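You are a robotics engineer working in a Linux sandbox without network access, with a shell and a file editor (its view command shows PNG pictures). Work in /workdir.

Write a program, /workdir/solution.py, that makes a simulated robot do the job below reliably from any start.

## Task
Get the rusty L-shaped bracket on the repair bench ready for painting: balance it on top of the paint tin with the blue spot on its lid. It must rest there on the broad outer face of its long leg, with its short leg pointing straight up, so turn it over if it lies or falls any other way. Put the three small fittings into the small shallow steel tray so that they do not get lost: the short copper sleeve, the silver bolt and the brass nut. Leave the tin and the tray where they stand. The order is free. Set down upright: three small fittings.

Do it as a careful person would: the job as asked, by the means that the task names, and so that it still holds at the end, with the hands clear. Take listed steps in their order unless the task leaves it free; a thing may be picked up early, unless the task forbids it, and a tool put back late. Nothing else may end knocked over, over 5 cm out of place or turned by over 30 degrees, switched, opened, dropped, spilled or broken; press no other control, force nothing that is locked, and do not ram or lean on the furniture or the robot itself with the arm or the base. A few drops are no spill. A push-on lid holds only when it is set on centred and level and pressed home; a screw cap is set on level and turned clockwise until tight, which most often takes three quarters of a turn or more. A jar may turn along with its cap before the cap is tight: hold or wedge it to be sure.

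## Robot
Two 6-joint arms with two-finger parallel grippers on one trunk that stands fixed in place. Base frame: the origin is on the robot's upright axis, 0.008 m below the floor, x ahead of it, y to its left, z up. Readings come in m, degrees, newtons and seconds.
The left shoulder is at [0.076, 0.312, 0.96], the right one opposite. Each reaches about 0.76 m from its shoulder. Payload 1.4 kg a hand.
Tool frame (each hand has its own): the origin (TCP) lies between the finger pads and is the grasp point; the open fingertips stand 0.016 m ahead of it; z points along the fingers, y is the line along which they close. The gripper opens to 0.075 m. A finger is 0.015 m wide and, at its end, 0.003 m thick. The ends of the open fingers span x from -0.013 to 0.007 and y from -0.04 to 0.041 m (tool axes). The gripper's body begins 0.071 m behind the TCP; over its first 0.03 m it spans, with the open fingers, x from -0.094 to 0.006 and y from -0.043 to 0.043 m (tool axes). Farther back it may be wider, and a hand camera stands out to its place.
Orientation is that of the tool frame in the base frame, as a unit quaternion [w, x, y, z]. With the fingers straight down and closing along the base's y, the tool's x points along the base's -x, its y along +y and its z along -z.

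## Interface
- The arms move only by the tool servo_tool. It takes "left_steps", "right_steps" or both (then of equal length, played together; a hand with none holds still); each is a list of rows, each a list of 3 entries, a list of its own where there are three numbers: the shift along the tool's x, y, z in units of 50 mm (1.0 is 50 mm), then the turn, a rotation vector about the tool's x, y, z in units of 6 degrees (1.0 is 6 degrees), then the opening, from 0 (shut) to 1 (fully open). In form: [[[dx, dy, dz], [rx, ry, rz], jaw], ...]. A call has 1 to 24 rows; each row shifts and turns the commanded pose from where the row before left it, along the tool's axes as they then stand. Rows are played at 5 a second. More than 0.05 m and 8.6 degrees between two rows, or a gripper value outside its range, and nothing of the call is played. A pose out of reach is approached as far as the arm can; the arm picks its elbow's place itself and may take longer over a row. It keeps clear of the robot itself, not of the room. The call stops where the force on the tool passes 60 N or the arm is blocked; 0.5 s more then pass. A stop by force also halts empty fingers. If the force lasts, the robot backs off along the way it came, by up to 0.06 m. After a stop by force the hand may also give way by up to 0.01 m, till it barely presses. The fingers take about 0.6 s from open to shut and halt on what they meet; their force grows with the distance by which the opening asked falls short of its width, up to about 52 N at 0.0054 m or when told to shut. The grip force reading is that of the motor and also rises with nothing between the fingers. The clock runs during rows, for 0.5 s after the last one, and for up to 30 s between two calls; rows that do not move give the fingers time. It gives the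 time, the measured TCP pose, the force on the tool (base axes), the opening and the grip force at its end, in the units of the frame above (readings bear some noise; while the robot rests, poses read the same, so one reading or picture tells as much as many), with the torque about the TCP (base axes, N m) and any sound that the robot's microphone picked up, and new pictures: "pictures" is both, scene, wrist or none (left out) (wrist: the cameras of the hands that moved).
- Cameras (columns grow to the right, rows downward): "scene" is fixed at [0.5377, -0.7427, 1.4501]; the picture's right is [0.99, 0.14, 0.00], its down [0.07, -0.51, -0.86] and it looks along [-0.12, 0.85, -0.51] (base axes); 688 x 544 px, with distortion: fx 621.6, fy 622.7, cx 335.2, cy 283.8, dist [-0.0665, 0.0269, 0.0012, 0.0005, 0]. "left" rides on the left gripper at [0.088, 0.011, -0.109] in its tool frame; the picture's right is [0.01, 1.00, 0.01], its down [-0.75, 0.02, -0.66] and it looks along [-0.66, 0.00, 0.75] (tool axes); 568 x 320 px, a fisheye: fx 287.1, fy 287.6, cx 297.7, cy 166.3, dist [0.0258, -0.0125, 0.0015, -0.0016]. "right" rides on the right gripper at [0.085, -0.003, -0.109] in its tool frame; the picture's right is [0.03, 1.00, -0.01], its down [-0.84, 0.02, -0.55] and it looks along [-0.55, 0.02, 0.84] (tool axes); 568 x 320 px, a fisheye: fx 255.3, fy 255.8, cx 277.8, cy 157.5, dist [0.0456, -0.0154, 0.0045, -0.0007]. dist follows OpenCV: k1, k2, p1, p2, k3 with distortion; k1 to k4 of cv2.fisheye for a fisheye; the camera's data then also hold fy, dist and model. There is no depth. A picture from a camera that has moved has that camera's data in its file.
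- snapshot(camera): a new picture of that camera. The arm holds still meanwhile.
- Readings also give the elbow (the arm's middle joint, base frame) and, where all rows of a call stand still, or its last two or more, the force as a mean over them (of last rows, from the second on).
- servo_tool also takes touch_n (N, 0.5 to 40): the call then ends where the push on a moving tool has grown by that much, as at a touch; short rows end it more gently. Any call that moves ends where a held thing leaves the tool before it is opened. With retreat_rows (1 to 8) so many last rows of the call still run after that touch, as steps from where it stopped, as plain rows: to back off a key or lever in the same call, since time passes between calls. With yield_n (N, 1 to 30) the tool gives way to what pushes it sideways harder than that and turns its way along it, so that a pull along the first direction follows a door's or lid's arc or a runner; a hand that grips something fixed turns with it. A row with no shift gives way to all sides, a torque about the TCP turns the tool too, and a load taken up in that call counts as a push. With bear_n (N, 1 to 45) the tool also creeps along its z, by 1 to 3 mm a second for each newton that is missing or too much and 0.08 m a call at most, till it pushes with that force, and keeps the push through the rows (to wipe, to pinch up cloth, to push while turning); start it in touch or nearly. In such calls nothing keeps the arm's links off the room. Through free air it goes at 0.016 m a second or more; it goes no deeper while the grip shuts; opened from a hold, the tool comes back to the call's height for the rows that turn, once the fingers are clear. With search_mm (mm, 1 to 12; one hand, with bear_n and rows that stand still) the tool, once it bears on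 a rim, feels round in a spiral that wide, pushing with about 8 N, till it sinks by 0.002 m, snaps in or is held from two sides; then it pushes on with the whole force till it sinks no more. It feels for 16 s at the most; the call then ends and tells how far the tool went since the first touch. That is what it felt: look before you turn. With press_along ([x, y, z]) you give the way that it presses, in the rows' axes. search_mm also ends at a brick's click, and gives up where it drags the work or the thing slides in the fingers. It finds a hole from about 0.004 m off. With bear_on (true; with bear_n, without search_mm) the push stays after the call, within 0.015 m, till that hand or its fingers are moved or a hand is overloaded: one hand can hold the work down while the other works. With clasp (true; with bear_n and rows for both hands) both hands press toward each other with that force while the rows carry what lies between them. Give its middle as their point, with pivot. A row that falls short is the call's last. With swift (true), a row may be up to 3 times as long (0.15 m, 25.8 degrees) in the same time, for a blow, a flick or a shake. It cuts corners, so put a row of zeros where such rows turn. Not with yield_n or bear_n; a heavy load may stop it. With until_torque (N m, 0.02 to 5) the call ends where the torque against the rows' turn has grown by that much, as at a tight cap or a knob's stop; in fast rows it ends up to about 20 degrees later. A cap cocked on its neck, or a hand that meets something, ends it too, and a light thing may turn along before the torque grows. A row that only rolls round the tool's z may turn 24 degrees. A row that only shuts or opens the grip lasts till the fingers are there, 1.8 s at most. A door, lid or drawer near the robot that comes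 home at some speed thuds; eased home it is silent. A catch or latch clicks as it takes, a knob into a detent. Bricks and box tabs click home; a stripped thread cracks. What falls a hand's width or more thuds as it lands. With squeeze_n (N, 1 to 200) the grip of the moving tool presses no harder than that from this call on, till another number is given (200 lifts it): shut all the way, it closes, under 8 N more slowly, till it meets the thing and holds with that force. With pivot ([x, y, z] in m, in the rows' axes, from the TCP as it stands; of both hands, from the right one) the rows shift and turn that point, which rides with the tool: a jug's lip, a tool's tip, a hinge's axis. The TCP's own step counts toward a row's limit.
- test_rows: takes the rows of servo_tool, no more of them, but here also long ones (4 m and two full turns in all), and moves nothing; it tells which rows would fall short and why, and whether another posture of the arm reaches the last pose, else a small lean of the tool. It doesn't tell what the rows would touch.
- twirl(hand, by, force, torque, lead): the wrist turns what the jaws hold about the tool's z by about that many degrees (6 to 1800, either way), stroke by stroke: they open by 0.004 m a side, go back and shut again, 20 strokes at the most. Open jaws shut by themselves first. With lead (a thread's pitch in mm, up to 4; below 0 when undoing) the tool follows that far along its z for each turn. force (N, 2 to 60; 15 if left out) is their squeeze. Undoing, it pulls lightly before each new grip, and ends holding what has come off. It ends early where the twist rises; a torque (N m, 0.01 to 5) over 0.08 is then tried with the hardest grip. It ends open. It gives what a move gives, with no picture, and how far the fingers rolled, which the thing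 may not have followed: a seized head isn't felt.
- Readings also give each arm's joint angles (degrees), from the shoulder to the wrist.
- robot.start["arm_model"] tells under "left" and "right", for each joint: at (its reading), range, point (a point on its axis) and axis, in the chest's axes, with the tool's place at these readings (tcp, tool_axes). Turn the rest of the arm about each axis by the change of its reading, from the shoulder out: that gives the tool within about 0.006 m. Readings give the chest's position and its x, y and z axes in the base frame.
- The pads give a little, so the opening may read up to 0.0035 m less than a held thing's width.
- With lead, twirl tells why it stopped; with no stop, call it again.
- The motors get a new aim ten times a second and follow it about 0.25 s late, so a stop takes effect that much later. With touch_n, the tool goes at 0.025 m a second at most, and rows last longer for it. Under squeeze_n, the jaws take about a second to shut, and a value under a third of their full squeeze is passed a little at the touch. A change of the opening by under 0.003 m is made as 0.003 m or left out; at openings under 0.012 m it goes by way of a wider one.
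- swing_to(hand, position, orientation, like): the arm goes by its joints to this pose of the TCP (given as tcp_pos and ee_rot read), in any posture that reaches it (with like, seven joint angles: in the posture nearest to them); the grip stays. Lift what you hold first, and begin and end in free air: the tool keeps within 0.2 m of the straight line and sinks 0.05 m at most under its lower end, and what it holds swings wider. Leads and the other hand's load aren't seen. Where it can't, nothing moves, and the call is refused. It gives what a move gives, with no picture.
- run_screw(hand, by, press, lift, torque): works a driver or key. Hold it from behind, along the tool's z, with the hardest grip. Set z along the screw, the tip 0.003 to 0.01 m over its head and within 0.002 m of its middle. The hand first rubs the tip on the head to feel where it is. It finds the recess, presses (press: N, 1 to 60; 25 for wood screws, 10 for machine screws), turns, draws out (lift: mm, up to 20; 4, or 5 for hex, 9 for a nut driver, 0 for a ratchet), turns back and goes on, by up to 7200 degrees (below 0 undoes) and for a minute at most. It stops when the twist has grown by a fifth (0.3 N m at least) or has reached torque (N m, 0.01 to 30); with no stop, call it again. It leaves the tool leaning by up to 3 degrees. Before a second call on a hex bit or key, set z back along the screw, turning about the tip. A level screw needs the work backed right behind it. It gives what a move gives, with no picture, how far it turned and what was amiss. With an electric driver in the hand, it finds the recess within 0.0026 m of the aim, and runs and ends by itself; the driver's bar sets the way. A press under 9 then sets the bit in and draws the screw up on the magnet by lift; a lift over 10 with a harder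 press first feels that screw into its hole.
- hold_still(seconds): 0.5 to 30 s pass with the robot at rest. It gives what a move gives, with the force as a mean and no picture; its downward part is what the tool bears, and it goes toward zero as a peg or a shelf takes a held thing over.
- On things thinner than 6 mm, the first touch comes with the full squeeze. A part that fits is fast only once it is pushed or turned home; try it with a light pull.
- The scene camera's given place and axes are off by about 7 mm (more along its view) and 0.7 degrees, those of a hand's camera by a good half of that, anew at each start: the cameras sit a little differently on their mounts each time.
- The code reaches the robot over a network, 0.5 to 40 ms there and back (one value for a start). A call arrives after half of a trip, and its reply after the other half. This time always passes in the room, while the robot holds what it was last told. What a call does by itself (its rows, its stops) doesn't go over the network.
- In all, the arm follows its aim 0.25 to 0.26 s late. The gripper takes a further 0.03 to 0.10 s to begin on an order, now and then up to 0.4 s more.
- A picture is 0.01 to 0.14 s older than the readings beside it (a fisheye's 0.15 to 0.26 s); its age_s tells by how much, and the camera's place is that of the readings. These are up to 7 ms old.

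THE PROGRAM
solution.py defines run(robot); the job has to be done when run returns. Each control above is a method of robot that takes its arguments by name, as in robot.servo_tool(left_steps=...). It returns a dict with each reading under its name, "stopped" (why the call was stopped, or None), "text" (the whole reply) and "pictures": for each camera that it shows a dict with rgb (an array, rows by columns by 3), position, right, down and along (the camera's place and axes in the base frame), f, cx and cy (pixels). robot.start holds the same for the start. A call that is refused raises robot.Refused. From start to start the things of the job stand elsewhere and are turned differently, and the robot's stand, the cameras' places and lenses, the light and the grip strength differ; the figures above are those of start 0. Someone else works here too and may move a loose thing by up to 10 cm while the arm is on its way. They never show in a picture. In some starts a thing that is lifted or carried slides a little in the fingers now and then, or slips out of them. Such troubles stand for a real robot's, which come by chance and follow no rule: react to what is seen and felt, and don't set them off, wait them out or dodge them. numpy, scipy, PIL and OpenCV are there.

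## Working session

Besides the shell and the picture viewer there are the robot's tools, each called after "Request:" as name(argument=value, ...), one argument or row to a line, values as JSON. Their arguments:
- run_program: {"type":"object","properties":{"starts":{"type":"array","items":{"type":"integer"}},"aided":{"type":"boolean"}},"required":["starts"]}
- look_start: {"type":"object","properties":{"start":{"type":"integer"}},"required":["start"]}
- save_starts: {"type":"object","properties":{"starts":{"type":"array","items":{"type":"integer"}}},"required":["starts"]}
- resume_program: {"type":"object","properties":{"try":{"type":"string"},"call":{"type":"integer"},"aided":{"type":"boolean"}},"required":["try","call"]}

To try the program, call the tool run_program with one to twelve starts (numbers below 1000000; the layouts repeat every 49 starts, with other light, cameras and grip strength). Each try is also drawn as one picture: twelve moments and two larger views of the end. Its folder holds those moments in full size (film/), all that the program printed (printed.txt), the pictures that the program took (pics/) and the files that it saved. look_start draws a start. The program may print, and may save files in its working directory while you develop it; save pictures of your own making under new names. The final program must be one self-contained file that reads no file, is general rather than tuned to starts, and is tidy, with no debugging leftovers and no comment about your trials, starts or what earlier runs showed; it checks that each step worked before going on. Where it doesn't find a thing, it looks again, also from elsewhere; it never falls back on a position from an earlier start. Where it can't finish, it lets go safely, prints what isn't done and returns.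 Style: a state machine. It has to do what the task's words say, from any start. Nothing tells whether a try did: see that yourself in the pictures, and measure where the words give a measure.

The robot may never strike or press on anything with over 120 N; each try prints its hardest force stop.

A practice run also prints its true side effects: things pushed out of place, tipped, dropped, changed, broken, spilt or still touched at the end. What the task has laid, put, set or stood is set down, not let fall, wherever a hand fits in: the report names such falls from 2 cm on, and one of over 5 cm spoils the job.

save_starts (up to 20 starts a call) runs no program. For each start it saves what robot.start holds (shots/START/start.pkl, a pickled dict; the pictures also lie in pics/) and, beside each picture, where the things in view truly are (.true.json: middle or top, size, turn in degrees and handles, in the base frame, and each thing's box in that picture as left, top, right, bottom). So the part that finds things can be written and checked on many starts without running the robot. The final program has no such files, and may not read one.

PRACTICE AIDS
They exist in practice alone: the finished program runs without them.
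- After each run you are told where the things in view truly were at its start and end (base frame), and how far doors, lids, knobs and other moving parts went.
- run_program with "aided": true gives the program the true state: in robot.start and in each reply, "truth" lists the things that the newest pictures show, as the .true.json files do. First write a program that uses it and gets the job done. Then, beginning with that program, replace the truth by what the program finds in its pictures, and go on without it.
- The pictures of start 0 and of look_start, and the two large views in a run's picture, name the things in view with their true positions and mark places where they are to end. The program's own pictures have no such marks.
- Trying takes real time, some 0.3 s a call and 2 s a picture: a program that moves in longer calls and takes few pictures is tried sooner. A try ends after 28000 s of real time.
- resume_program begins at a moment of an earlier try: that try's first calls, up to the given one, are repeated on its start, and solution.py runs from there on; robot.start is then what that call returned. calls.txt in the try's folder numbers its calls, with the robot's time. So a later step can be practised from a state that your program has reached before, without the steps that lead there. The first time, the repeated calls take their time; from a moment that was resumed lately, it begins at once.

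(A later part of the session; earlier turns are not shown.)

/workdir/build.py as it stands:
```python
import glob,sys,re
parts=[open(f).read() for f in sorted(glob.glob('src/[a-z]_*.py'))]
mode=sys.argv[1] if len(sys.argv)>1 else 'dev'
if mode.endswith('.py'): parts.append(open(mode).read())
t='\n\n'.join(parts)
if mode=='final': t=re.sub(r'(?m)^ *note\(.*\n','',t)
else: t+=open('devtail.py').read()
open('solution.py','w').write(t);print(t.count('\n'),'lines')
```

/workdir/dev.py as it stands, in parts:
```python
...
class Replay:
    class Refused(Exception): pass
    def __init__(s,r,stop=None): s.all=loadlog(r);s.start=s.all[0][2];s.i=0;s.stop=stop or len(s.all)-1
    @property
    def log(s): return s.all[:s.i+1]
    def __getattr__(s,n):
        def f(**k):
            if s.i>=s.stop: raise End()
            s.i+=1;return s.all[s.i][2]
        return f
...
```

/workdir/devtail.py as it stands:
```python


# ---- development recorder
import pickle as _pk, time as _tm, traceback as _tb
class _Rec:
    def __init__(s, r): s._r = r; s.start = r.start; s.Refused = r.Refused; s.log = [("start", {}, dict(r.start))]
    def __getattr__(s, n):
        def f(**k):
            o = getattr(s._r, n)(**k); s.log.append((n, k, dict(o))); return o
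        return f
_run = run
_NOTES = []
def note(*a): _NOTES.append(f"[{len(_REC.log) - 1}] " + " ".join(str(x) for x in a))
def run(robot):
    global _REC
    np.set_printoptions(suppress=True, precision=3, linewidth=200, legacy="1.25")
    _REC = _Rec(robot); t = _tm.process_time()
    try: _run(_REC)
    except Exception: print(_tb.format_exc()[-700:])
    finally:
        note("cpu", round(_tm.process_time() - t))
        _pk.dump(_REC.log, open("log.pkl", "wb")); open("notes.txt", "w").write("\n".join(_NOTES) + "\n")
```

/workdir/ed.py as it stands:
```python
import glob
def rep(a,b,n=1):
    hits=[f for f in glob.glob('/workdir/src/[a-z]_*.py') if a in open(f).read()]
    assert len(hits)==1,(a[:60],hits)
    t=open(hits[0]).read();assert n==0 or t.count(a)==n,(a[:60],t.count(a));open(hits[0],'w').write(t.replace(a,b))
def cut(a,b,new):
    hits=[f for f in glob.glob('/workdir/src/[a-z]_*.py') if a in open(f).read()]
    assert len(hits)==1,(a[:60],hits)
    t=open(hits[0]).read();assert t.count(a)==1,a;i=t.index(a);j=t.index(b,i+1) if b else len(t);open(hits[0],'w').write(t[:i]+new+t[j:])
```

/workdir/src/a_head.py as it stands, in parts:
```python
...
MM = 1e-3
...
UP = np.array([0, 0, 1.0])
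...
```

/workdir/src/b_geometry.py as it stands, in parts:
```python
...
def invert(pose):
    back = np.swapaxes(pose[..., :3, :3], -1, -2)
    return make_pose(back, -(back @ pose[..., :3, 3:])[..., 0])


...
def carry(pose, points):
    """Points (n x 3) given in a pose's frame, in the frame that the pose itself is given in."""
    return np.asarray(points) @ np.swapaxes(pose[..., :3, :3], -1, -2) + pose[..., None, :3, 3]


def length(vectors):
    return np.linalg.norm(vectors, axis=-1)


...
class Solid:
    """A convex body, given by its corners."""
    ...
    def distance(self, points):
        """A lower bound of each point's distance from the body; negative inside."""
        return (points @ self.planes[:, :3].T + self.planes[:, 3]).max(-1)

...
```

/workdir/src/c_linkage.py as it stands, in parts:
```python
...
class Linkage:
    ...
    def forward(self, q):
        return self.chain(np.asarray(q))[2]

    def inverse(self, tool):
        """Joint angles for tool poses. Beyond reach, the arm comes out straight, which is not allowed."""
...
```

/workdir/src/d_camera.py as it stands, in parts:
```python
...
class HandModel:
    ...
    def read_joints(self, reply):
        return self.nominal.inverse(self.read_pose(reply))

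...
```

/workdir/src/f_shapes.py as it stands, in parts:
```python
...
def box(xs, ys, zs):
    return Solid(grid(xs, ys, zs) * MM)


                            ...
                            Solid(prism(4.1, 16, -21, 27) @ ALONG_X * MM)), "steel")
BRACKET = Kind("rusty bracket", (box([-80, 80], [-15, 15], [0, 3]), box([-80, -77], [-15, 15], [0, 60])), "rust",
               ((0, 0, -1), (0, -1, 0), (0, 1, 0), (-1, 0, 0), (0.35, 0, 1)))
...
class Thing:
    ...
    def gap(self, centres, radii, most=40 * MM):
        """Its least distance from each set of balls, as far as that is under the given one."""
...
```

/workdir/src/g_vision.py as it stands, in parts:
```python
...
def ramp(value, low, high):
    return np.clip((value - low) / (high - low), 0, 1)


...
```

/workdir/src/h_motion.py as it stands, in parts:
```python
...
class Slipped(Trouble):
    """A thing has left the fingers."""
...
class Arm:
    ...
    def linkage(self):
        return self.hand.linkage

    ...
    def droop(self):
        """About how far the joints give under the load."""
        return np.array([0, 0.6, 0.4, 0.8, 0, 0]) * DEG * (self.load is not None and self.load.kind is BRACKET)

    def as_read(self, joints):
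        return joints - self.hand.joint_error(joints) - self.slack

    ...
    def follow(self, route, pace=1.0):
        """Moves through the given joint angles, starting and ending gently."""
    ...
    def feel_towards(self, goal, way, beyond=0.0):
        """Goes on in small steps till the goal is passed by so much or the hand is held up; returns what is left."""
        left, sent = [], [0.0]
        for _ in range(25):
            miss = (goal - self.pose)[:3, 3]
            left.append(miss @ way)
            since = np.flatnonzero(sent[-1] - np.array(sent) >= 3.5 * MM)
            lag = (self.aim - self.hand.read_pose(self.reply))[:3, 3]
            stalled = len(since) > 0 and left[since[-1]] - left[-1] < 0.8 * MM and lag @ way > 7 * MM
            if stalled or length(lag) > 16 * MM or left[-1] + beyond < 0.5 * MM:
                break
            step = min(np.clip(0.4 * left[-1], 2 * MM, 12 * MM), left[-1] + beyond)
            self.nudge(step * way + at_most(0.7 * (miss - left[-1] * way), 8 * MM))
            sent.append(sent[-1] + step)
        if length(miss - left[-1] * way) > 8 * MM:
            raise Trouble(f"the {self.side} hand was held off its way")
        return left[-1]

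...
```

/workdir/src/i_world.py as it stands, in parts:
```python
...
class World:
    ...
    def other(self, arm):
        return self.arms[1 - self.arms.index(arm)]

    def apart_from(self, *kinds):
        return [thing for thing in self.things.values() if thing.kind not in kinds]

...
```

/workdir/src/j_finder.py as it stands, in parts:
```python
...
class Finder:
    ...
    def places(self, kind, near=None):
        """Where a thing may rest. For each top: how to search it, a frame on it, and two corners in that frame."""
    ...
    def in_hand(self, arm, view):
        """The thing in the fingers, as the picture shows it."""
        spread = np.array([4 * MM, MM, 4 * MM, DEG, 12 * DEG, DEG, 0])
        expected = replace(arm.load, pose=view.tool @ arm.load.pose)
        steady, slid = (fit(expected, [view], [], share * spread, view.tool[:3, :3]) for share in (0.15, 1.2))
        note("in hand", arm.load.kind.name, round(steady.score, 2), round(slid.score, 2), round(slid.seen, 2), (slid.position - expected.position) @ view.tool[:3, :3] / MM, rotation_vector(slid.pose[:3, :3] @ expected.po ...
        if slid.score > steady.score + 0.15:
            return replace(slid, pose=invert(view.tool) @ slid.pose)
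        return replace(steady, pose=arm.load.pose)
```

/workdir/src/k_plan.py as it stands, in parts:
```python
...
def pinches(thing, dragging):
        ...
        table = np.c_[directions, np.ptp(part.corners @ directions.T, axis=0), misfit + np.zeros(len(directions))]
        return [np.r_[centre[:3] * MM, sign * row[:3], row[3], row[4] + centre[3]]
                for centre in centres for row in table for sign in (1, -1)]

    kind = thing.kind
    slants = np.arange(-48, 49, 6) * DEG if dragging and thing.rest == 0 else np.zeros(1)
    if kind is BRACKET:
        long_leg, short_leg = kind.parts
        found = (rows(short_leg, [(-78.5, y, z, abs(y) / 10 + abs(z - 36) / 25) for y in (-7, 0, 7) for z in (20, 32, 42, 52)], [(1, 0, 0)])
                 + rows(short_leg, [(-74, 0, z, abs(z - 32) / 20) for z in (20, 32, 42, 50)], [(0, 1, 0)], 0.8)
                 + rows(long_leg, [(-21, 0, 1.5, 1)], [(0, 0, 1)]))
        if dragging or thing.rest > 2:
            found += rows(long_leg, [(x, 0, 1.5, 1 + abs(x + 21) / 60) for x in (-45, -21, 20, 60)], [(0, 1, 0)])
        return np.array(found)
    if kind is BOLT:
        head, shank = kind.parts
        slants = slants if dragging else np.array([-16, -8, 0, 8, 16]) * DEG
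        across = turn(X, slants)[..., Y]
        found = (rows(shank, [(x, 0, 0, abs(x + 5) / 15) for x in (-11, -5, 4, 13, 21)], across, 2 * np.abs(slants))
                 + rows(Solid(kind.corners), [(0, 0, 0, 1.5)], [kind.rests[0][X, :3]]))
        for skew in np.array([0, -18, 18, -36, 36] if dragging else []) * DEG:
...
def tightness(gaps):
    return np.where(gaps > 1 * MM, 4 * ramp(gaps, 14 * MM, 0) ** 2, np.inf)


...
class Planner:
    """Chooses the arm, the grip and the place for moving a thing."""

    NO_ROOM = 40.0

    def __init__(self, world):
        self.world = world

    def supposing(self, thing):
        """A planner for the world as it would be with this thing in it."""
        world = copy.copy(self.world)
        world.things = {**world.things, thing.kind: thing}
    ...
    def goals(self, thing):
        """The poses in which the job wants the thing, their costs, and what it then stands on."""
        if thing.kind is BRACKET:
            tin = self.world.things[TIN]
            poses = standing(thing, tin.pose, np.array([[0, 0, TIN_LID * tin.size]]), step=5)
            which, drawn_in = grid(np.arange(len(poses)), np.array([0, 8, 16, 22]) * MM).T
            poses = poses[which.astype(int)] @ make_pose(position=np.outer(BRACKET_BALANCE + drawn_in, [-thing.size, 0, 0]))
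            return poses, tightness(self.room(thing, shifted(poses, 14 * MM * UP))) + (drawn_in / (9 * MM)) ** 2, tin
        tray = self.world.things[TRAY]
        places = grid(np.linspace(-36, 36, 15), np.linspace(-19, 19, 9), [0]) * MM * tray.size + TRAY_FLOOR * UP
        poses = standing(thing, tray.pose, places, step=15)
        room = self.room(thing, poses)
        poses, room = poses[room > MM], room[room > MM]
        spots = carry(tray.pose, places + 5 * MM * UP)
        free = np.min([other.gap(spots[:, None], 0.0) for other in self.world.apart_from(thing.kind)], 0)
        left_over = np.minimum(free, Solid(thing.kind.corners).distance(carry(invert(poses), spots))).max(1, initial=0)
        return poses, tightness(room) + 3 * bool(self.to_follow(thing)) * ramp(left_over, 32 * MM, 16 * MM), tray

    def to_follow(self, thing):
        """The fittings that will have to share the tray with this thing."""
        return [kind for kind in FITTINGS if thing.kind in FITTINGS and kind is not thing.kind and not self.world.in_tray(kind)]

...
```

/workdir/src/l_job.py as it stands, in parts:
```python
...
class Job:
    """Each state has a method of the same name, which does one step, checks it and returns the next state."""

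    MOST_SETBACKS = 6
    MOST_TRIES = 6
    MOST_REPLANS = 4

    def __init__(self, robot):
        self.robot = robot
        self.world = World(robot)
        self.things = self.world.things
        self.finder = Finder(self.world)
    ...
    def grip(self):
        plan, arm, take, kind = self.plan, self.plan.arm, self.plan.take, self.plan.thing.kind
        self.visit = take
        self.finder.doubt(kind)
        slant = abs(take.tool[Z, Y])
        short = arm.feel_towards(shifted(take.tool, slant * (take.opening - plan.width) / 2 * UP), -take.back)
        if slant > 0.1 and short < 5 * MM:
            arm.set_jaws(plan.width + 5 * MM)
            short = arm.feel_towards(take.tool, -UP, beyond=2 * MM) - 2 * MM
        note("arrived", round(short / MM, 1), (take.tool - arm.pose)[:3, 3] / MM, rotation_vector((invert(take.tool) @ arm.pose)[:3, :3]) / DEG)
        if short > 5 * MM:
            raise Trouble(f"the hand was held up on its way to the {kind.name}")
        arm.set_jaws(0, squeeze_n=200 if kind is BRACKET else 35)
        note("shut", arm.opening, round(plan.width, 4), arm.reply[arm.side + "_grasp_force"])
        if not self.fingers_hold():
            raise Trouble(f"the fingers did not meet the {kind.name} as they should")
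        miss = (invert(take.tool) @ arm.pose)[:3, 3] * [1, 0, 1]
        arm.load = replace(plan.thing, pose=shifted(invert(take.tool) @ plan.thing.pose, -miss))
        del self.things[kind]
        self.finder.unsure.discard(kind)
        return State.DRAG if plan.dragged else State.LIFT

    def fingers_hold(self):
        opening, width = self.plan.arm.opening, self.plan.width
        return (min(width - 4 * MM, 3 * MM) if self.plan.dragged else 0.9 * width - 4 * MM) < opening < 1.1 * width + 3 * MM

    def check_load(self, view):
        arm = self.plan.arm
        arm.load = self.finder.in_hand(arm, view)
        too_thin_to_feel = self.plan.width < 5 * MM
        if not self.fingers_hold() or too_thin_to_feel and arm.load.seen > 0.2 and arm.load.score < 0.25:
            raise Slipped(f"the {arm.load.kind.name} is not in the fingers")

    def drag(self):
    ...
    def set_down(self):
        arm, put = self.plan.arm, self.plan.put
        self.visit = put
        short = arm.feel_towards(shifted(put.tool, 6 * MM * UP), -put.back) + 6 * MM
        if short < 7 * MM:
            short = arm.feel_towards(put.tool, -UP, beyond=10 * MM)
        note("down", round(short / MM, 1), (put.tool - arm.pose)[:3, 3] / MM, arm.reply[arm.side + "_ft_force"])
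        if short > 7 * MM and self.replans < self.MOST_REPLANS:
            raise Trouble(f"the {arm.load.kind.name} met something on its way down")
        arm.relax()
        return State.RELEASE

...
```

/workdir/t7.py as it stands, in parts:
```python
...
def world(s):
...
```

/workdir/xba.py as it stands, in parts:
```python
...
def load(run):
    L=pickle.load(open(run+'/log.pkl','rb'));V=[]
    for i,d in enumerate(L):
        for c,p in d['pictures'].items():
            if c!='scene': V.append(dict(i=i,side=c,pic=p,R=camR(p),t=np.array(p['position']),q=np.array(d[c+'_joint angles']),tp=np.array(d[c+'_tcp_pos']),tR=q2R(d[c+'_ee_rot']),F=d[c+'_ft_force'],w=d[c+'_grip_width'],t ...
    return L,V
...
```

```bash
cd /workdir && cat > te.py <<'E'
from ed import *
rep('''        if slid.score > steady.score + 0.15:
            return replace(slid, pose=invert(view.tool) @ slid.pose)
        return replace(steady, pose=arm.load.pose)
''','''        best = slid if slid.score > steady.score + 0.15 else steady
        moved = length(best.corners - expected.corners).max() > 4 * MM + 0.06 * best.kind.radius
        return replace(best, pose=invert(view.tool) @ best.pose) if moved and best.score > 0.45 else arm.load
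''')
rep('''        arm.load = self.finder.in_hand(arm, view)
        too_thin_to_feel = self.plan.width < 5 * MM
        if not self.fingers_hold() or too_thin_to_feel and arm.load.seen > 0.2 and arm.load.score < 0.25:
            raise Slipped(f"the {arm.load.kind.name} is not in the fingers")
''','''        if not self.fingers_hold():
            raise Slipped(f"the {arm.load.kind.name} is not in the fingers")
        arm.load = self.finder.in_hand(arm, view)
''')
rep('''        return (min(width - 4 * MM, 3 * MM) if self.plan.dragged else 0.9 * width - 4 * MM) < opening < 1.1 * width + 3 * MM''',
'''        return max(0 if self.plan.dragged else 0.9 * width - 4 * MM, MM) < opening < 1.1 * width + 3 * MM''')
rep('''box([-80, 80], [-15, 15], [0, 3]), box([-80, -77], [-15, 15], [0, 60])''','''box([-80, 80], [-15, 15], [0, 5]), box([-80, -75], [-15, 15], [0, 60])''')
rep('(-78.5, y, z','(-77.5, y, z')
rep('''[(0, 1, 0)], 0.8)''','''[(0, 1, 0)], 5.0)''')
rep('(-21, 0, 1.5, 1)','(-20, 0, 2.5, 1)')
rep('(x, 0, 1.5, 1 + abs(x + 21) / 60) for x in (-45, -21, 20, 60)','(x, 0, 2.5, 1 + abs(x + 20) / 20) for x in (-45, -20, 20, 60)')
cut('''            since = np.flatnonzero(sent''','''                break
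            step''','''            since = np.flatnonzero(sent[-1] - np.array(sent) >= (1.5 if left[-1] < 3 * MM else 3.5) * MM)
            lag = (self.linkage.forward(self.unhindered) - self.pose)[:3, 3] @ way
            stalled = len(since) > 0 and left[since[-1]] - left[-1] < 0.6 * MM and lag > 4 * MM
            if stalled or lag > 14 * MM or left[-1] + beyond < 0.5 * MM:
''')
rep('''    def as_read(self, joints):''','''    @property
    def unhindered(self):
        """The joint angles that the arm would come to if nothing held it back."""
        return self.joints + self.hand.nominal.inverse(self.aim) + self.droop - self.hand.read_joints(self.reply)

    def as_read(self, joints):''')
rep('''np.array([0, 0.6, 0.4, 0.8, 0, 0])''','''np.array([0, 0.8, 0.5, 0.8, 0, 0])''')
rep('''4 * ramp(gaps, 14 * MM, 0) ** 2, np.inf)''','''4 * ramp(gaps, 14 * MM, 0) ** 2 + 6 * ramp(gaps, 6 * MM, 0) ** 2, np.inf)''')
cut('''        spots = carry(tray.pose, places + 5''','''    def to_follow''','''        return poses, tightness(room) + self.crowding(thing, poses, carry(tray.pose, places[::2] + 5 * MM * UP)), tray

    def crowding(self, thing, poses, spots):
        """For each pose, the cost of the room that it leaves at the best spots for the fittings that follow."""
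        count = len(self.to_follow(thing))
        free = np.min([other.gap(spots[:, None], 0.0) for other in self.world.apart_from(thing.kind)], 0)
        free = np.minimum(free, Solid(thing.kind.corners).distance(carry(invert(poses), spots))) - 12 * MM
        if count > 1:
            free = np.minimum(free, np.minimum(free[:, None], length(spots[:, None] - spots) - 24 * MM).max(2))
        return 3 * count * tightness(free.max(1, initial=1.1 * MM))

''')
rep('''    NO_ROOM = 40.0''','''    NO_ROOM = 80.0''')
E
python te.py; cat t7.py | head -50
```

```text
from dev import *
import xtruth
class Mock:
    def __init__(s,k): s.start=pickle.load(open(f'shots/{k}/start.pkl','rb'))
def alltruth(s):
    T=truth(s)
    for k in (s+49,):
        if k<60: T={**xtruth.truth(k),**T}
    for f in glob.glob(f'runs/011_start{s}'): T={**truths(loadlog(f[5:])),**T}
    return T
def world(s):
    T=alltruth(s);b=xtruth.benchframe(T)
    if b is None: return None
    W=World(Mock(s));W.calibration.height=b[0][2];W.things[MACHINES]=Thing(MACHINES,make_pose(b[1],b[0]))
    for a in W.arms:
        P=a.linkage.forward(W.home(a));a.reply=dict(a.reply,**{a.side+'_tcp_pos':P[:3,3],a.side+'_ee_rot':np.roll(Rotation.from_matrix(P[:3,:3]).as_quat(),1)})
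    for k,n in NAMES.items():
        if n in T: W.things[k]=Thing(k,make_pose(turn(Z,(T[n]['yaw']+30*(k is NUT))*DEG),T[n]['centre'][:2]+[W.height])@k.rests[0])
    return W
def desc(t):
    f=lambda v:'p%.0f s%.0f o%.0f'%(np.arccos(-v.tool[2,2])/DEG*np.sign(-v.tool[2,0]+1e-9),np.arcsin(v.tool[2,1])/DEG,(v.opening-t.width)*1e3)
    return f'{t.thing.kind.name.split()[1][:3]}{t.thing.rest}{t.arm.side[0].upper()} w{t.width*1e3:.0f} {f(t.take)}/{(t.put.opening-t.width)*1e3:.0f}'
def solve(W,todo):
    P=Planner(W);o=[]
    for it in range(9):
        if not todo: break
        t=P.next_transfer([W.things[k] for k in todo])
        if t is None: break
        n=2 if t.dragged else int(t.support.kind is MACHINES);k=t.thing.kind;W.things[k]=t.placed;o.append(['','STOP ','DRAG '][n]+desc(t)+' c%.1f'%t.cost)
        if n==0: todo.remove(k)
    return ' | '.join(o)+(' FAIL %s'%[k.name for k in todo] if todo else '')
def one(s):
    W=world(s)
    if W is None or TRAY not in W.things: return f'{s} -'
    t0=time.time();o=solve(W,[k for k in (*FITTINGS,BRACKET) if k in W.things]);return f'{s} %.0fs '%(time.time()-t0)+o
if __name__=='__main__':
    import multiprocessing as mp
    for o in mp.Pool(2).imap(one,list(map(int,sys.argv[1:])) or range(49)): print(o,flush=True)
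```

```bash
cd /workdir && python t7.py 0 1 2 3 4 5 7 9 && python build.py dev
```

```text
0 43s bol0L w8 p39 s-16 o26/16 c10.2 | nut0L w20 p20 s0 o26/16 c2.1 | sle0L w23 p52 s0 o26/26 c2.8 | bra0R w5 p52 s0 o26/26 c0.7
1 47s bol0L w8 p20 s0 o26/26 c6.7 | nut0L w20 p36 s0 o26/16 c2.6 | sle0L w23 p32 s0 o26/16 c1.1 | bra0R w5 p44 s0 o26/26 c0.4
2 60s bol0R w8 p28 s0 o26/26 c6.1 | nut0L w20 p36 s0 o26/16 c2.6 | sle0L w23 p28 s0 o26/16 c1.1 | bra0R w5 p68 s0 o26/26 c4.4
3 51s bol0L w8 p24 s0 o26/26 c6.2 | nut0L w20 p16 s0 o26/16 c2.7 | sle0L w23 p40 s0 o26/16 c2.2 | bra0R w30 p32 s0 o26/26 c5.2
4 47s bol0R w8 p36 s0 o26/26 c7.1 | nut0R w22 p44 s0 o26/10 c3.9 | sle0L w23 p60 s0 o26/16 c8.7 | bra0R w5 p44 s0 o26/26 c0.4
5 43s bol0R w8 p44 s0 o26/16 c9.3 | nut0L w20 p28 s0 o26/16 c2.6 | sle0L w23 p48 s0 o26/10 c2.3 | bra0R w5 p52 s0 o26/26 c0.6
7 42s bol0L w8 p40 s0 o26/26 c6.8 | nut0L w20 p36 s0 o26/10 c3.2 | sle0L w23 p52 s0 o26/26 c3.0 | bra0R w5 p56 s0 o26/26 c0.7
9 47s bol0L w8 p29 s16 o26/26 c8.4 | nut0L w20 p32 s0 o26/16 c2.3 | sle0L w23 p40 s0 o26/16 c1.3 | bra0R w5 p58 s0 o26/26 c3.5
2062 lines
```

```bash
cd /workdir && cat > te.py <<'E'
from ed import *
rep('''        if short > 7 * MM and self.replans''','''        if short > (15 if arm.load.kind is BRACKET else 7) * MM and self.replans''')
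rep('MOST_SETBACKS = 6','MOST_SETBACKS = 8')
E
python te.py; python build.py dev
```

```text
2062 lines
```

Request:
run_program(
  starts=[2,3,5,6,7,9],
  aided=true,
)

```text
start 2: the program ran to its end; ended at 748 s after 371 calls; force stops 0; side effects: none; picture: runs/015_start2/film.png
truly, at the start (base frame, m): rusty bracket middle [0.471, -0.401, 0.923], turned -121.0 degrees; bedroom paint tin middle [0.535, -0.232, 0.954], turned -87.0 degrees; large bolt middle [0.394, 0.097, 0.899], turned -119.0 degrees; drip tray top [0.365, -0.096, 0.897], turned 135.0 degrees; large brass nut middle [0.475, -0.116, 0.898], turned -15.0 degrees; large coupling middle [0.506, 0.017, 0.906], turned -137.0 degrees; wire wheel middle [0.533, -0.544, 1.043], turned to 0.0 degrees (shut 0.0, open 360.0); wire wheel switch middle [0.438, -0.684, 0.938], turned to -0.0 degrees (shut 0.0, open 50.0); expired card middle [0.518, 0.596, 0.946], turned -82.0 degrees; paint shaker door middle [0.679, 0.208, 1.098], turned to 0.0 degrees (shut 0.0, open 110.0); expired card middle [0.543, 0.6, 0.946], turned -82.0 degrees; expired card middle [0.567, 0.603, 0.946], turned -82.0 degrees; drip tray middle [0.365, -0.096, 0.9], turned 135.0 degrees; card stand middle [0.558, 0.602, 0.908], turned -82.0 degrees; paint shaker start button middle [0.677, 0.134, 0.943], slid to -0.0 (shut 0.0, open 0.004); expired card middle [0.597, 0.607, 0.946], turned -82.0 degrees
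truly, at the end (base frame, m): rusty bracket middle [0.514, -0.236, 1.045], turned -172.0 degrees; bedroom paint tin middle [0.535, -0.232, 0.954], turned -87.0 degrees; large bolt middle [0.366, -0.096, 0.903], turned 74.0 degrees; drip tray top [0.366, -0.096, 0.897], turned 135.0 degrees; large brass nut middle [0.387, -0.116, 0.902], turned 14.0 degrees; large coupling middle [0.349, -0.082, 0.91], turned -100.0 degrees; wire wheel middle [0.533, -0.544, 1.043], turned to 0.0 degrees (shut 0.0, open 360.0); expired card middle [0.518, 0.596, 0.946], turned -82.0 degrees; wire wheel switch middle [0.438, -0.684, 0.938], turned to -0.0 degrees (shut 0.0, open 50.0); expired card middle [0.543, 0.6, 0.946], turned -82.0 degrees; expired card middle [0.567, 0.603, 0.946], turned -82.0 degrees; card stand middle [0.558, 0.602, 0.908], turned -82.0 degrees; expired card middle [0.597, 0.607, 0.946], turned -82.0 degrees; drip tray middle [0.366, -0.096, 0.9], turned 135.0 degrees
truly, parts that move: wire wheel turns from 0 (shut) to 360 (open) degrees: 0 at the start, 0 to 0 on the way, 0 at the end; wire wheel switch turns from 0 (shut) to 50 (open) degrees: -0 at the start, -0 to -0 on the way, -0 at the end; paint shaker door turns from 0 (shut) to 110 (open) degrees: 0 at the start, 0 to 0 on the way, 0 at the end; paint shaker start button slides from 0 (shut) to 4 (open) mm: -0 at the start, -0 to -0 on the way, -0 at the end; shredder switch turns from 0 (shut) to 50 (open) degrees: 0 at the start, 0 to 0 on the way, 0 at the end; ultrasonic cleaner start button slides from 0 (shut) to 4 (open) mm: -0 at the start, -0 to -0 on the way, -0 at the end; paint shaker clamp slides from 0 (shut) to 36 (open) mm: 0 at the start, 0 to 0 on the way, 0 at the end; paint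 shaker cradle turns from -12 (shut) to 12 (open) degrees: 0 at the start, 0 to 0 on the way, 0 at the end
Done: the bracket rests on the tin and the fittings are in the tray.

start 3: the program ran to its end; ended at 605 s after 289 calls; force stops 0; side effects: none; picture: runs/015_start3/film.png
truly, at the start (base frame, m): rusty bracket middle [0.399, -0.3, 0.927], turned -132.0 degrees; bedroom paint tin middle [0.387, -0.123, 0.958], turned -149.0 degrees; large bolt middle [0.509, 0.173, 0.903], turned -161.0 degrees; drip tray top [0.383, 0.047, 0.901], turned -115.0 degrees; large brass nut middle [0.496, 0.327, 0.902], turned 53.0 degrees; large coupling middle [0.575, 0.175, 0.909], turned 138.0 degrees; drip tray middle [0.383, 0.047, 0.904], turned -115.0 degrees; wire wheel middle [0.543, -0.556, 1.047], turned to 0.0 degrees (shut 0.0, open 360.0); expired card middle [0.506, 0.554, 0.95], turned -130.0 degrees; expired card middle [0.525, 0.538, 0.95], turned -130.0 degrees; wire wheel switch middle [0.45, -0.697, 0.942], turned to -0.0 degrees (shut 0.0, open 50.0); expired card middle [0.544, 0.523, 0.95], turned -130.0 degrees; expired card middle [0.568, 0.503, 0.95], turned -130.0 degrees; card stand middle [0.537, 0.528, 0.912], turned -130.0 degrees; paint shaker door middle [0.677, 0.199, 1.102], turned to 0.0 degrees (shut 0.0, open 110.0); paint shaker start button middle [0.676, 0.124, 0.947], slid to -0.0 (shut 0.0, open 0.004)
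truly, at the end (base frame, m): rusty bracket middle [0.372, -0.127, 1.049], turned -151.0 degrees; bedroom paint tin middle [0.387, -0.123, 0.958], turned -149.0 degrees; large bolt middle [0.381, 0.047, 0.907], turned 154.0 degrees; drip tray top [0.383, 0.046, 0.901], turned -115.0 degrees; large brass nut middle [0.372, 0.022, 0.905], turned -27.0 degrees; large coupling middle [0.393, 0.066, 0.913], turned 54.0 degrees; expired card middle [0.506, 0.554, 0.95], turned -130.0 degrees; wire wheel middle [0.543, -0.556, 1.047], turned to 0.0 degrees (shut 0.0, open 360.0); expired card middle [0.525, 0.538, 0.95], turned -130.0 degrees; expired card middle [0.544, 0.523, 0.95], turned -130.0 degrees; expired card middle [0.568, 0.503, 0.95], turned -130.0 degrees; card stand middle [0.537, 0.528, 0.912], turned -130.0 degrees; wire wheel switch middle [0.45, -0.697, 0.942], turned to -0.0 degrees (shut 0.0, open 50.0); shredder switch middle [0.713, 0.494, 1.055], turned to 0.0 degrees (shut 0.0, open 50.0); paint shaker door middle [0.677, 0.199, 1.102], turned to 0.0 degrees (shut 0.0, open 110.0)
truly, parts that move: wire wheel turns from 0 (shut) to 360 (open) degrees: 0 at the start, 0 to 0 on the way, 0 at the end; wire wheel switch turns from 0 (shut) to 50 (open) degrees: -0 at the start, -0 to -0 on the way, -0 at the end; paint shaker door turns from 0 (shut) to 110 (open) degrees: 0 at the start, 0 to 0 on the way, 0 at the end; paint shaker start button slides from 0 (shut) to 4 (open) mm: -0 at the start, -0 to -0 on the way, -0 at the end; shredder switch turns from 0 (shut) to 50 (open) degrees: 0 at the start, 0 to 0 on the way, 0 at the end; ultrasonic cleaner start button slides from 0 (shut) to 4 (open) mm: -0 at the start, -0 to -0 on the way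, -0 at the end; paint shaker clamp slides from 0 (shut) to 36 (open) mm: 0 at the start, 0 to 0 on the way, 0 at the end; spare bolts drawer slides from 0 (shut) to 112 (open) mm: 0 at the start, 0 to 0 on the way, 0 at the end
GRIP: the hand was held up on its way to the copper sleeve
SET_DOWN: the copper sleeve met something on its way down
Done: the bracket rests on the tin and the fittings are in the tray.

start 5: the program ran to its end; ended at 803 s after 382 calls; force stops 0; side effects: none; picture: runs/015_start5/film.png
truly, at the start (base frame, m): rusty bracket middle [0.655, -0.366, 0.921], turned -61.0 degrees; bedroom paint tin middle [0.638, -0.149, 0.952], turned -131.0 degrees; large bolt middle [0.603, -0.012, 0.897], turned 10.0 degrees; drip tray top [0.548, 0.077, 0.895], turned -119.0 degrees; large brass nut middle [0.605, 0.213, 0.895], turned -164.0 degrees; large coupling middle [0.656, 0.178, 0.903], turned -160.0 degrees; drip tray middle [0.548, 0.077, 0.898], turned -119.0 degrees; expired card middle [0.583, 0.563, 0.944], turned -74.0 degrees; expired card middle [0.606, 0.57, 0.944], turned -74.0 degrees; card stand middle [0.621, 0.574, 0.906], turned -74.0 degrees; wire wheel middle [0.594, -0.566, 1.041], turned to 0.0 degrees (shut 0.0, open 360.0); expired card middle [0.63, 0.576, 0.944], turned -74.0 degrees
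truly, at the end (base frame, m): rusty bracket middle [0.656, -0.138, 1.043], turned -17.0 degrees; bedroom paint tin middle [0.643, -0.134, 0.952], turned -137.0 degrees; large bolt middle [0.534, 0.05, 0.901], turned -47.0 degrees; drip tray top [0.549, 0.077, 0.895], turned -119.0 degrees; large brass nut middle [0.555, 0.096, 0.899], turned -180.0 degrees; large coupling middle [0.568, 0.064, 0.907], turned 152.0 degrees; wire wheel middle [0.594, -0.566, 1.041], turned to 0.0 degrees (shut 0.0, open 360.0); expired card middle [0.583, 0.563, 0.944], turned -74.0 degrees; wire wheel switch middle [0.5, -0.707, 0.936], turned to -0.0 degrees (shut 0.0, open 50.0); expired card middle [0.606, 0.57, 0.944], turned -74.0 degrees; expired card middle [0.63, 0.576, 0.944], turned -74.0 degrees; card stand middle [0.621, 0.574, 0.906], turned -74.0 degrees; expired card middle [0.659, 0.585, 0.944], turned -74.0 degrees
truly, parts that move: wire wheel turns from 0 (shut) to 360 (open) degrees: 0 at the start, 0 to 0 on the way, 0 at the end; wire wheel switch turns from 0 (shut) to 50 (open) degrees: -0 at the start, -0 to -0 on the way, -0 at the end; paint shaker door turns from 0 (shut) to 110 (open) degrees: 0 at the start, 0 to 0 on the way, 0 at the end; paint shaker start button slides from 0 (shut) to 4 (open) mm: -0 at the start, -0 to -0 on the way, -0 at the end; ultrasonic cleaner start button slides from 0 (shut) to 4 (open) mm: -0 at the start, -0 to -0 on the way, -0 at the end; shredder switch turns from 0 (shut) to 50 (open) degrees: 0 at the start, 0 to 0 on the way, 0 at the end; paint shaker clamp slides from 0 (shut) to 36 (open) mm: 0 at the start, 0 to 0 on the way, 0 at the end; paint shaker cradle turns from -12 (shut) to 12 (open) degrees: 0 at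 the start, 0 to 0 on the way, 0 at the end
APPROACH: the copper sleeve is not where it was
CARRY: the right arm stopped: stopped in row 2 (right hand): the held thing left the tool; the commanded pose is now the measured one
CARRY: the paint tin is not where it was
Done: the bracket rests on the tin and the fittings are in the tray.

start 6: the program ran to its end; ended at 869 s after 426 calls; force stops 0; side effects: none; picture: runs/015_start6/film.png
truly, at the start (base frame, m): rusty bracket middle [0.547, -0.533, 0.937], turned -108.0 degrees; bedroom paint tin middle [0.603, -0.352, 0.968], turned -40.0 degrees; large bolt middle [0.69, -0.037, 0.913], turned -58.0 degrees; drip tray top [0.509, -0.099, 0.911], turned 65.0 degrees; large brass nut middle [0.605, 0.083, 0.912], turned -130.0 degrees; large coupling middle [0.522, 0.072, 0.92], turned 169.0 degrees; expired card middle [0.446, 0.569, 0.96], turned -102.0 degrees; card stand middle [0.485, 0.56, 0.922], turned -102.0 degrees; wire wheel switch middle [0.539, -0.738, 0.952], turned to -0.0 degrees (shut 0.0, open 50.0); expired card middle [0.47, 0.564, 0.96], turned -102.0 degrees; expired card middle [0.494, 0.558, 0.96], turned -102.0 degrees; expired card middle [0.524, 0.552, 0.96], turned -102.0 degrees; wire wheel middle [0.624, -0.591, 1.058], turned to 0.0 degrees (shut 0.0, open 360.0); drip tray middle [0.509, -0.099, 0.914], turned 65.0 degrees
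truly, at the end (base frame, m): rusty bracket middle [0.606, -0.363, 1.059], turned -88.0 degrees; bedroom paint tin middle [0.603, -0.352, 0.968], turned -40.0 degrees; large bolt middle [0.533, -0.105, 0.917], turned -110.0 degrees; drip tray top [0.509, -0.099, 0.911], turned 65.0 degrees; large brass nut middle [0.52, -0.085, 0.916], turned 154.0 degrees; large coupling middle [0.504, -0.116, 0.924], turned 138.0 degrees; expired card middle [0.494, 0.558, 0.96], turned -102.0 degrees; card stand middle [0.485, 0.56, 0.922], turned -102.0 degrees; expired card middle [0.524, 0.552, 0.96], turned -102.0 degrees; wire wheel middle [0.624, -0.591, 1.058], turned to 0.0 degrees (shut 0.0, open 360.0); wire wheel switch middle [0.539, -0.738, 0.952], turned to -0.0 degrees (shut 0.0, open 50.0); shredder switch middle [0.733, 0.466, 1.065], turned to 0.0 degrees (shut 0.0, open 50.0)
truly, parts that move: wire wheel switch turns from 0 (shut) to 50 (open) degrees: -0 at the start, -0 to -0 on the way, -0 at the end; wire wheel turns from 0 (shut) to 360 (open) degrees: 0 at the start, 0 to 0 on the way, 0 at the end; shredder switch turns from 0 (shut) to 50 (open) degrees: 0 at the start, 0 to 0 on the way, 0 at the end; paint shaker door turns from 0 (shut) to 110 (open) degrees: 0 at the start, 0 to 0 on the way, 0 at the end; paint shaker start button slides from 0 (shut) to 4 (open) mm: -0 at the start, -0 to -0 on the way, -0 at the end; ultrasonic cleaner start button slides from 0 (shut) to 4 (open) mm: -0 at the start, -0 to -0 on the way, -0 at the end; paint shaker clamp slides from 0 (shut) to 36 (open) mm: 0 at the start, 0 to 0 on the way, 0 at the end; paint shaker cradle turns from -12 (shut) to 12 (open) degrees: 0 at the start, 0 to 0 on the way, 0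 at the end
GRIP: the hand was held up on its way to the silver bolt
GRIP: the hand was held up on its way to the silver bolt
CARRY: the right arm stopped: stopped in row 8 (right hand): the held thing left the tool; the commanded pose is now the measured one
GRIP: the hand was held up on its way to the silver bolt
Done: the bracket rests on the tin and the fittings are in the tray.

start 7: the program ran to its end; ended at 526 s after 259 calls; force stops 0; side effects: none; picture: runs/015_start7/film.png
truly, at the start (base frame, m): rusty bracket middle [0.607, -0.378, 0.936], turned 90.0 degrees; bedroom paint tin middle [0.658, -0.19, 0.967], turned -91.0 degrees; large bolt middle [0.582, 0.046, 0.912], turned -59.0 degrees; drip tray top [0.455, 0.036, 0.91], turned -141.0 degrees; large brass nut middle [0.61, 0.127, 0.911], turned -174.0 degrees; large coupling middle [0.694, 0.14, 0.918], turned 116.0 degrees; expired card middle [0.463, 0.467, 0.959], turned -48.0 degrees; expired card middle [0.481, 0.484, 0.959], turned -48.0 degrees; card stand middle [0.493, 0.494, 0.921], turned -48.0 degrees; expired card middle [0.499, 0.5, 0.959], turned -48.0 degrees; drip tray middle [0.455, 0.036, 0.912], turned -141.0 degrees; expired card middle [0.522, 0.521, 0.959], turned -48.0 degrees; ultrasonic cleaner start button middle [0.722, -0.234, 0.946], slid to -0.0 (shut 0.0, open 0.004)
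truly, at the end (base frame, m): rusty bracket middle [0.655, -0.175, 1.058], turned 91.0 degrees; bedroom paint tin middle [0.658, -0.19, 0.967], turned -91.0 degrees; large bolt middle [0.458, 0.032, 0.915], turned -51.0 degrees; drip tray top [0.453, 0.038, 0.91], turned -141.0 degrees; large brass nut middle [0.437, 0.024, 0.915], turned -110.0 degrees; large coupling middle [0.479, 0.048, 0.922], turned 128.0 degrees; expired card middle [0.463, 0.467, 0.959], turned -48.0 degrees; expired card middle [0.481, 0.484, 0.959], turned -48.0 degrees; wire wheel middle [0.606, -0.589, 1.056], turned to 0.0 degrees (shut 0.0, open 360.0); wire wheel switch middle [0.518, -0.733, 0.951], turned to -0.0 degrees (shut 0.0, open 50.0)
truly, parts that move: ultrasonic cleaner start button slides from 0 (shut) to 4 (open) mm: -0 at the start, -0 to -0 on the way, -0 at the end; wire wheel turns from 0 (shut) to 360 (open) degrees: 0 at the start, 0 to 0 on the way, 0 at the end; wire wheel switch turns from 0 (shut) to 50 (open) degrees: -0 at the start, -0 to -0 on the way, -0 at the end; paint shaker door turns from 0 (shut) to 110 (open) degrees: 0 at the start, 0 to 0 on the way, 0 at the end; paint shaker start button slides from 0 (shut) to 4 (open) mm: -0 at the start, -0 to -0 on the way, -0 at the end; shredder switch turns from 0 (shut) to 50 (open) degrees: 0 at the start, 0 to 0 on the way, 0 at the end; paint shaker clamp slides from 0 (shut) to 36 (open) mm: 0 at the start, 0 to 0 on the way, 0 at the end; paint shaker cradle turns from -12 (shut) to 12 (open) degrees: 0 at the start, 0 to 0 on the way, 0 at the end
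Done: the bracket rests on the tin and the fittings are in the tray.

start 9: the program ran to its end; ended at 636 s after 303 calls; force stops 0; side effects: none; picture: runs/015_start9/film.png
truly, at the start (base frame, m): rusty bracket middle [0.534, -0.205, 0.93], turned -137.0 degrees; bedroom paint tin middle [0.535, 0.004, 0.961], turned -174.0 degrees; large bolt middle [0.591, 0.316, 0.906], turned -25.0 degrees; drip tray top [0.398, 0.293, 0.904], turned -164.0 degrees; large brass nut middle [0.376, 0.484, 0.905], turned -22.0 degrees; large coupling middle [0.57, 0.399, 0.913], turned 107.0 degrees; drip tray middle [0.398, 0.293, 0.907], turned -164.0 degrees; expired card middle [0.459, 0.533, 0.953], turned -67.0 degrees; expired card middle [0.481, 0.542, 0.953], turned -67.0 degrees; wire wheel switch middle [0.486, -0.648, 0.945], turned to -0.0 degrees (shut 0.0, open 50.0); expired card middle [0.504, 0.552, 0.953], turned -67.0 degrees; wire wheel middle [0.571, -0.502, 1.05], turned to 0.0 degrees (shut 0.0, open 360.0); card stand middle [0.496, 0.548, 0.915], turned -67.0 degrees; expired card middle [0.532, 0.564, 0.953], turned -67.0 degrees; paint shaker door middle [0.663, 0.259, 1.105], turned to 0.0 degrees (shut 0.0, open 110.0); paint shaker start button middle [0.666, 0.185, 0.95], slid to -0.0 (shut 0.0, open 0.004)
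truly, at the end (base frame, m): rusty bracket middle [0.517, -0.006, 1.052], turned -147.0 degrees; bedroom paint tin middle [0.535, 0.004, 0.961], turned -174.0 degrees; large bolt middle [0.399, 0.294, 0.91], turned -59.0 degrees; drip tray top [0.399, 0.293, 0.904], turned -164.0 degrees; large brass nut middle [0.423, 0.303, 0.908], turned 2.0 degrees; large coupling middle [0.377, 0.285, 0.917], turned 122.0 degrees; expired card middle [0.459, 0.533, 0.953], turned -67.0 degrees; expired card middle [0.481, 0.542, 0.953], turned -67.0 degrees; expired card middle [0.504, 0.552, 0.953], turned -67.0 degrees; drip tray middle [0.399, 0.293, 0.907], turned -164.0 degrees; wire wheel middle [0.571, -0.502, 1.05], turned to 0.0 degrees (shut 0.0, open 360.0); card stand middle [0.496, 0.548, 0.915], turned -67.0 degrees; expired card middle [0.532, 0.564, 0.953], turned -67.0 degrees; wire wheel switch middle [0.486, -0.648, 0.945], turned to -0.0 degrees (shut 0.0, open 50.0); shredder switch middle [0.682, 0.555, 1.058], turned to 0.0 degrees (shut 0.0, open 50.0); paint shaker door middle [0.663, 0.259, 1.105], turned to 0.0 degrees (shut 0.0, open 110.0)
truly, parts that move: wire wheel switch turns from 0 (shut) to 50 (open) degrees: -0 at the start, -0 to -0 on the way, -0 at the end; wire wheel turns from 0 (shut) to 360 (open) degrees: 0 at the start, 0 to 0 on the way, 0 at the end; paint shaker door turns from 0 (shut) to 110 (open) degrees: 0 at the start, 0 to 0 on the way, 0 at the end; paint shaker start button slides from 0 (shut) to 4 (open) mm: -0 at the start, -0 to -0 on the way, -0 at the end; shredder switch turns from 0 (shut) to 50 (open) degrees: 0 at the start, 0 to 0 on the way, 0 at the end; ultrasonic cleaner start button slides from 0 (shut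) to 4 (open) mm: -0 at the start, -0 to -0 on the way, -0 at the end; spare bolts drawer slides from 0 (shut) to 112 (open) mm: 0 at the start, 0 to 0 on the way, 0 at the end; cucumber seed drawer slides from 0 (shut) to 120 (open) mm: 0 at the start, 0 to 0 on the way, 0 at the end
CARRY: no clear way for the left arm
CARRY: no clear way for the left arm
CARRY: no clear way for the left arm
SET_DOWN: the rusty bracket met something on its way down
SET_DOWN: the rusty bracket met something on its way down
Done: the bracket rests on the tin and the fittings are in the tray.
```

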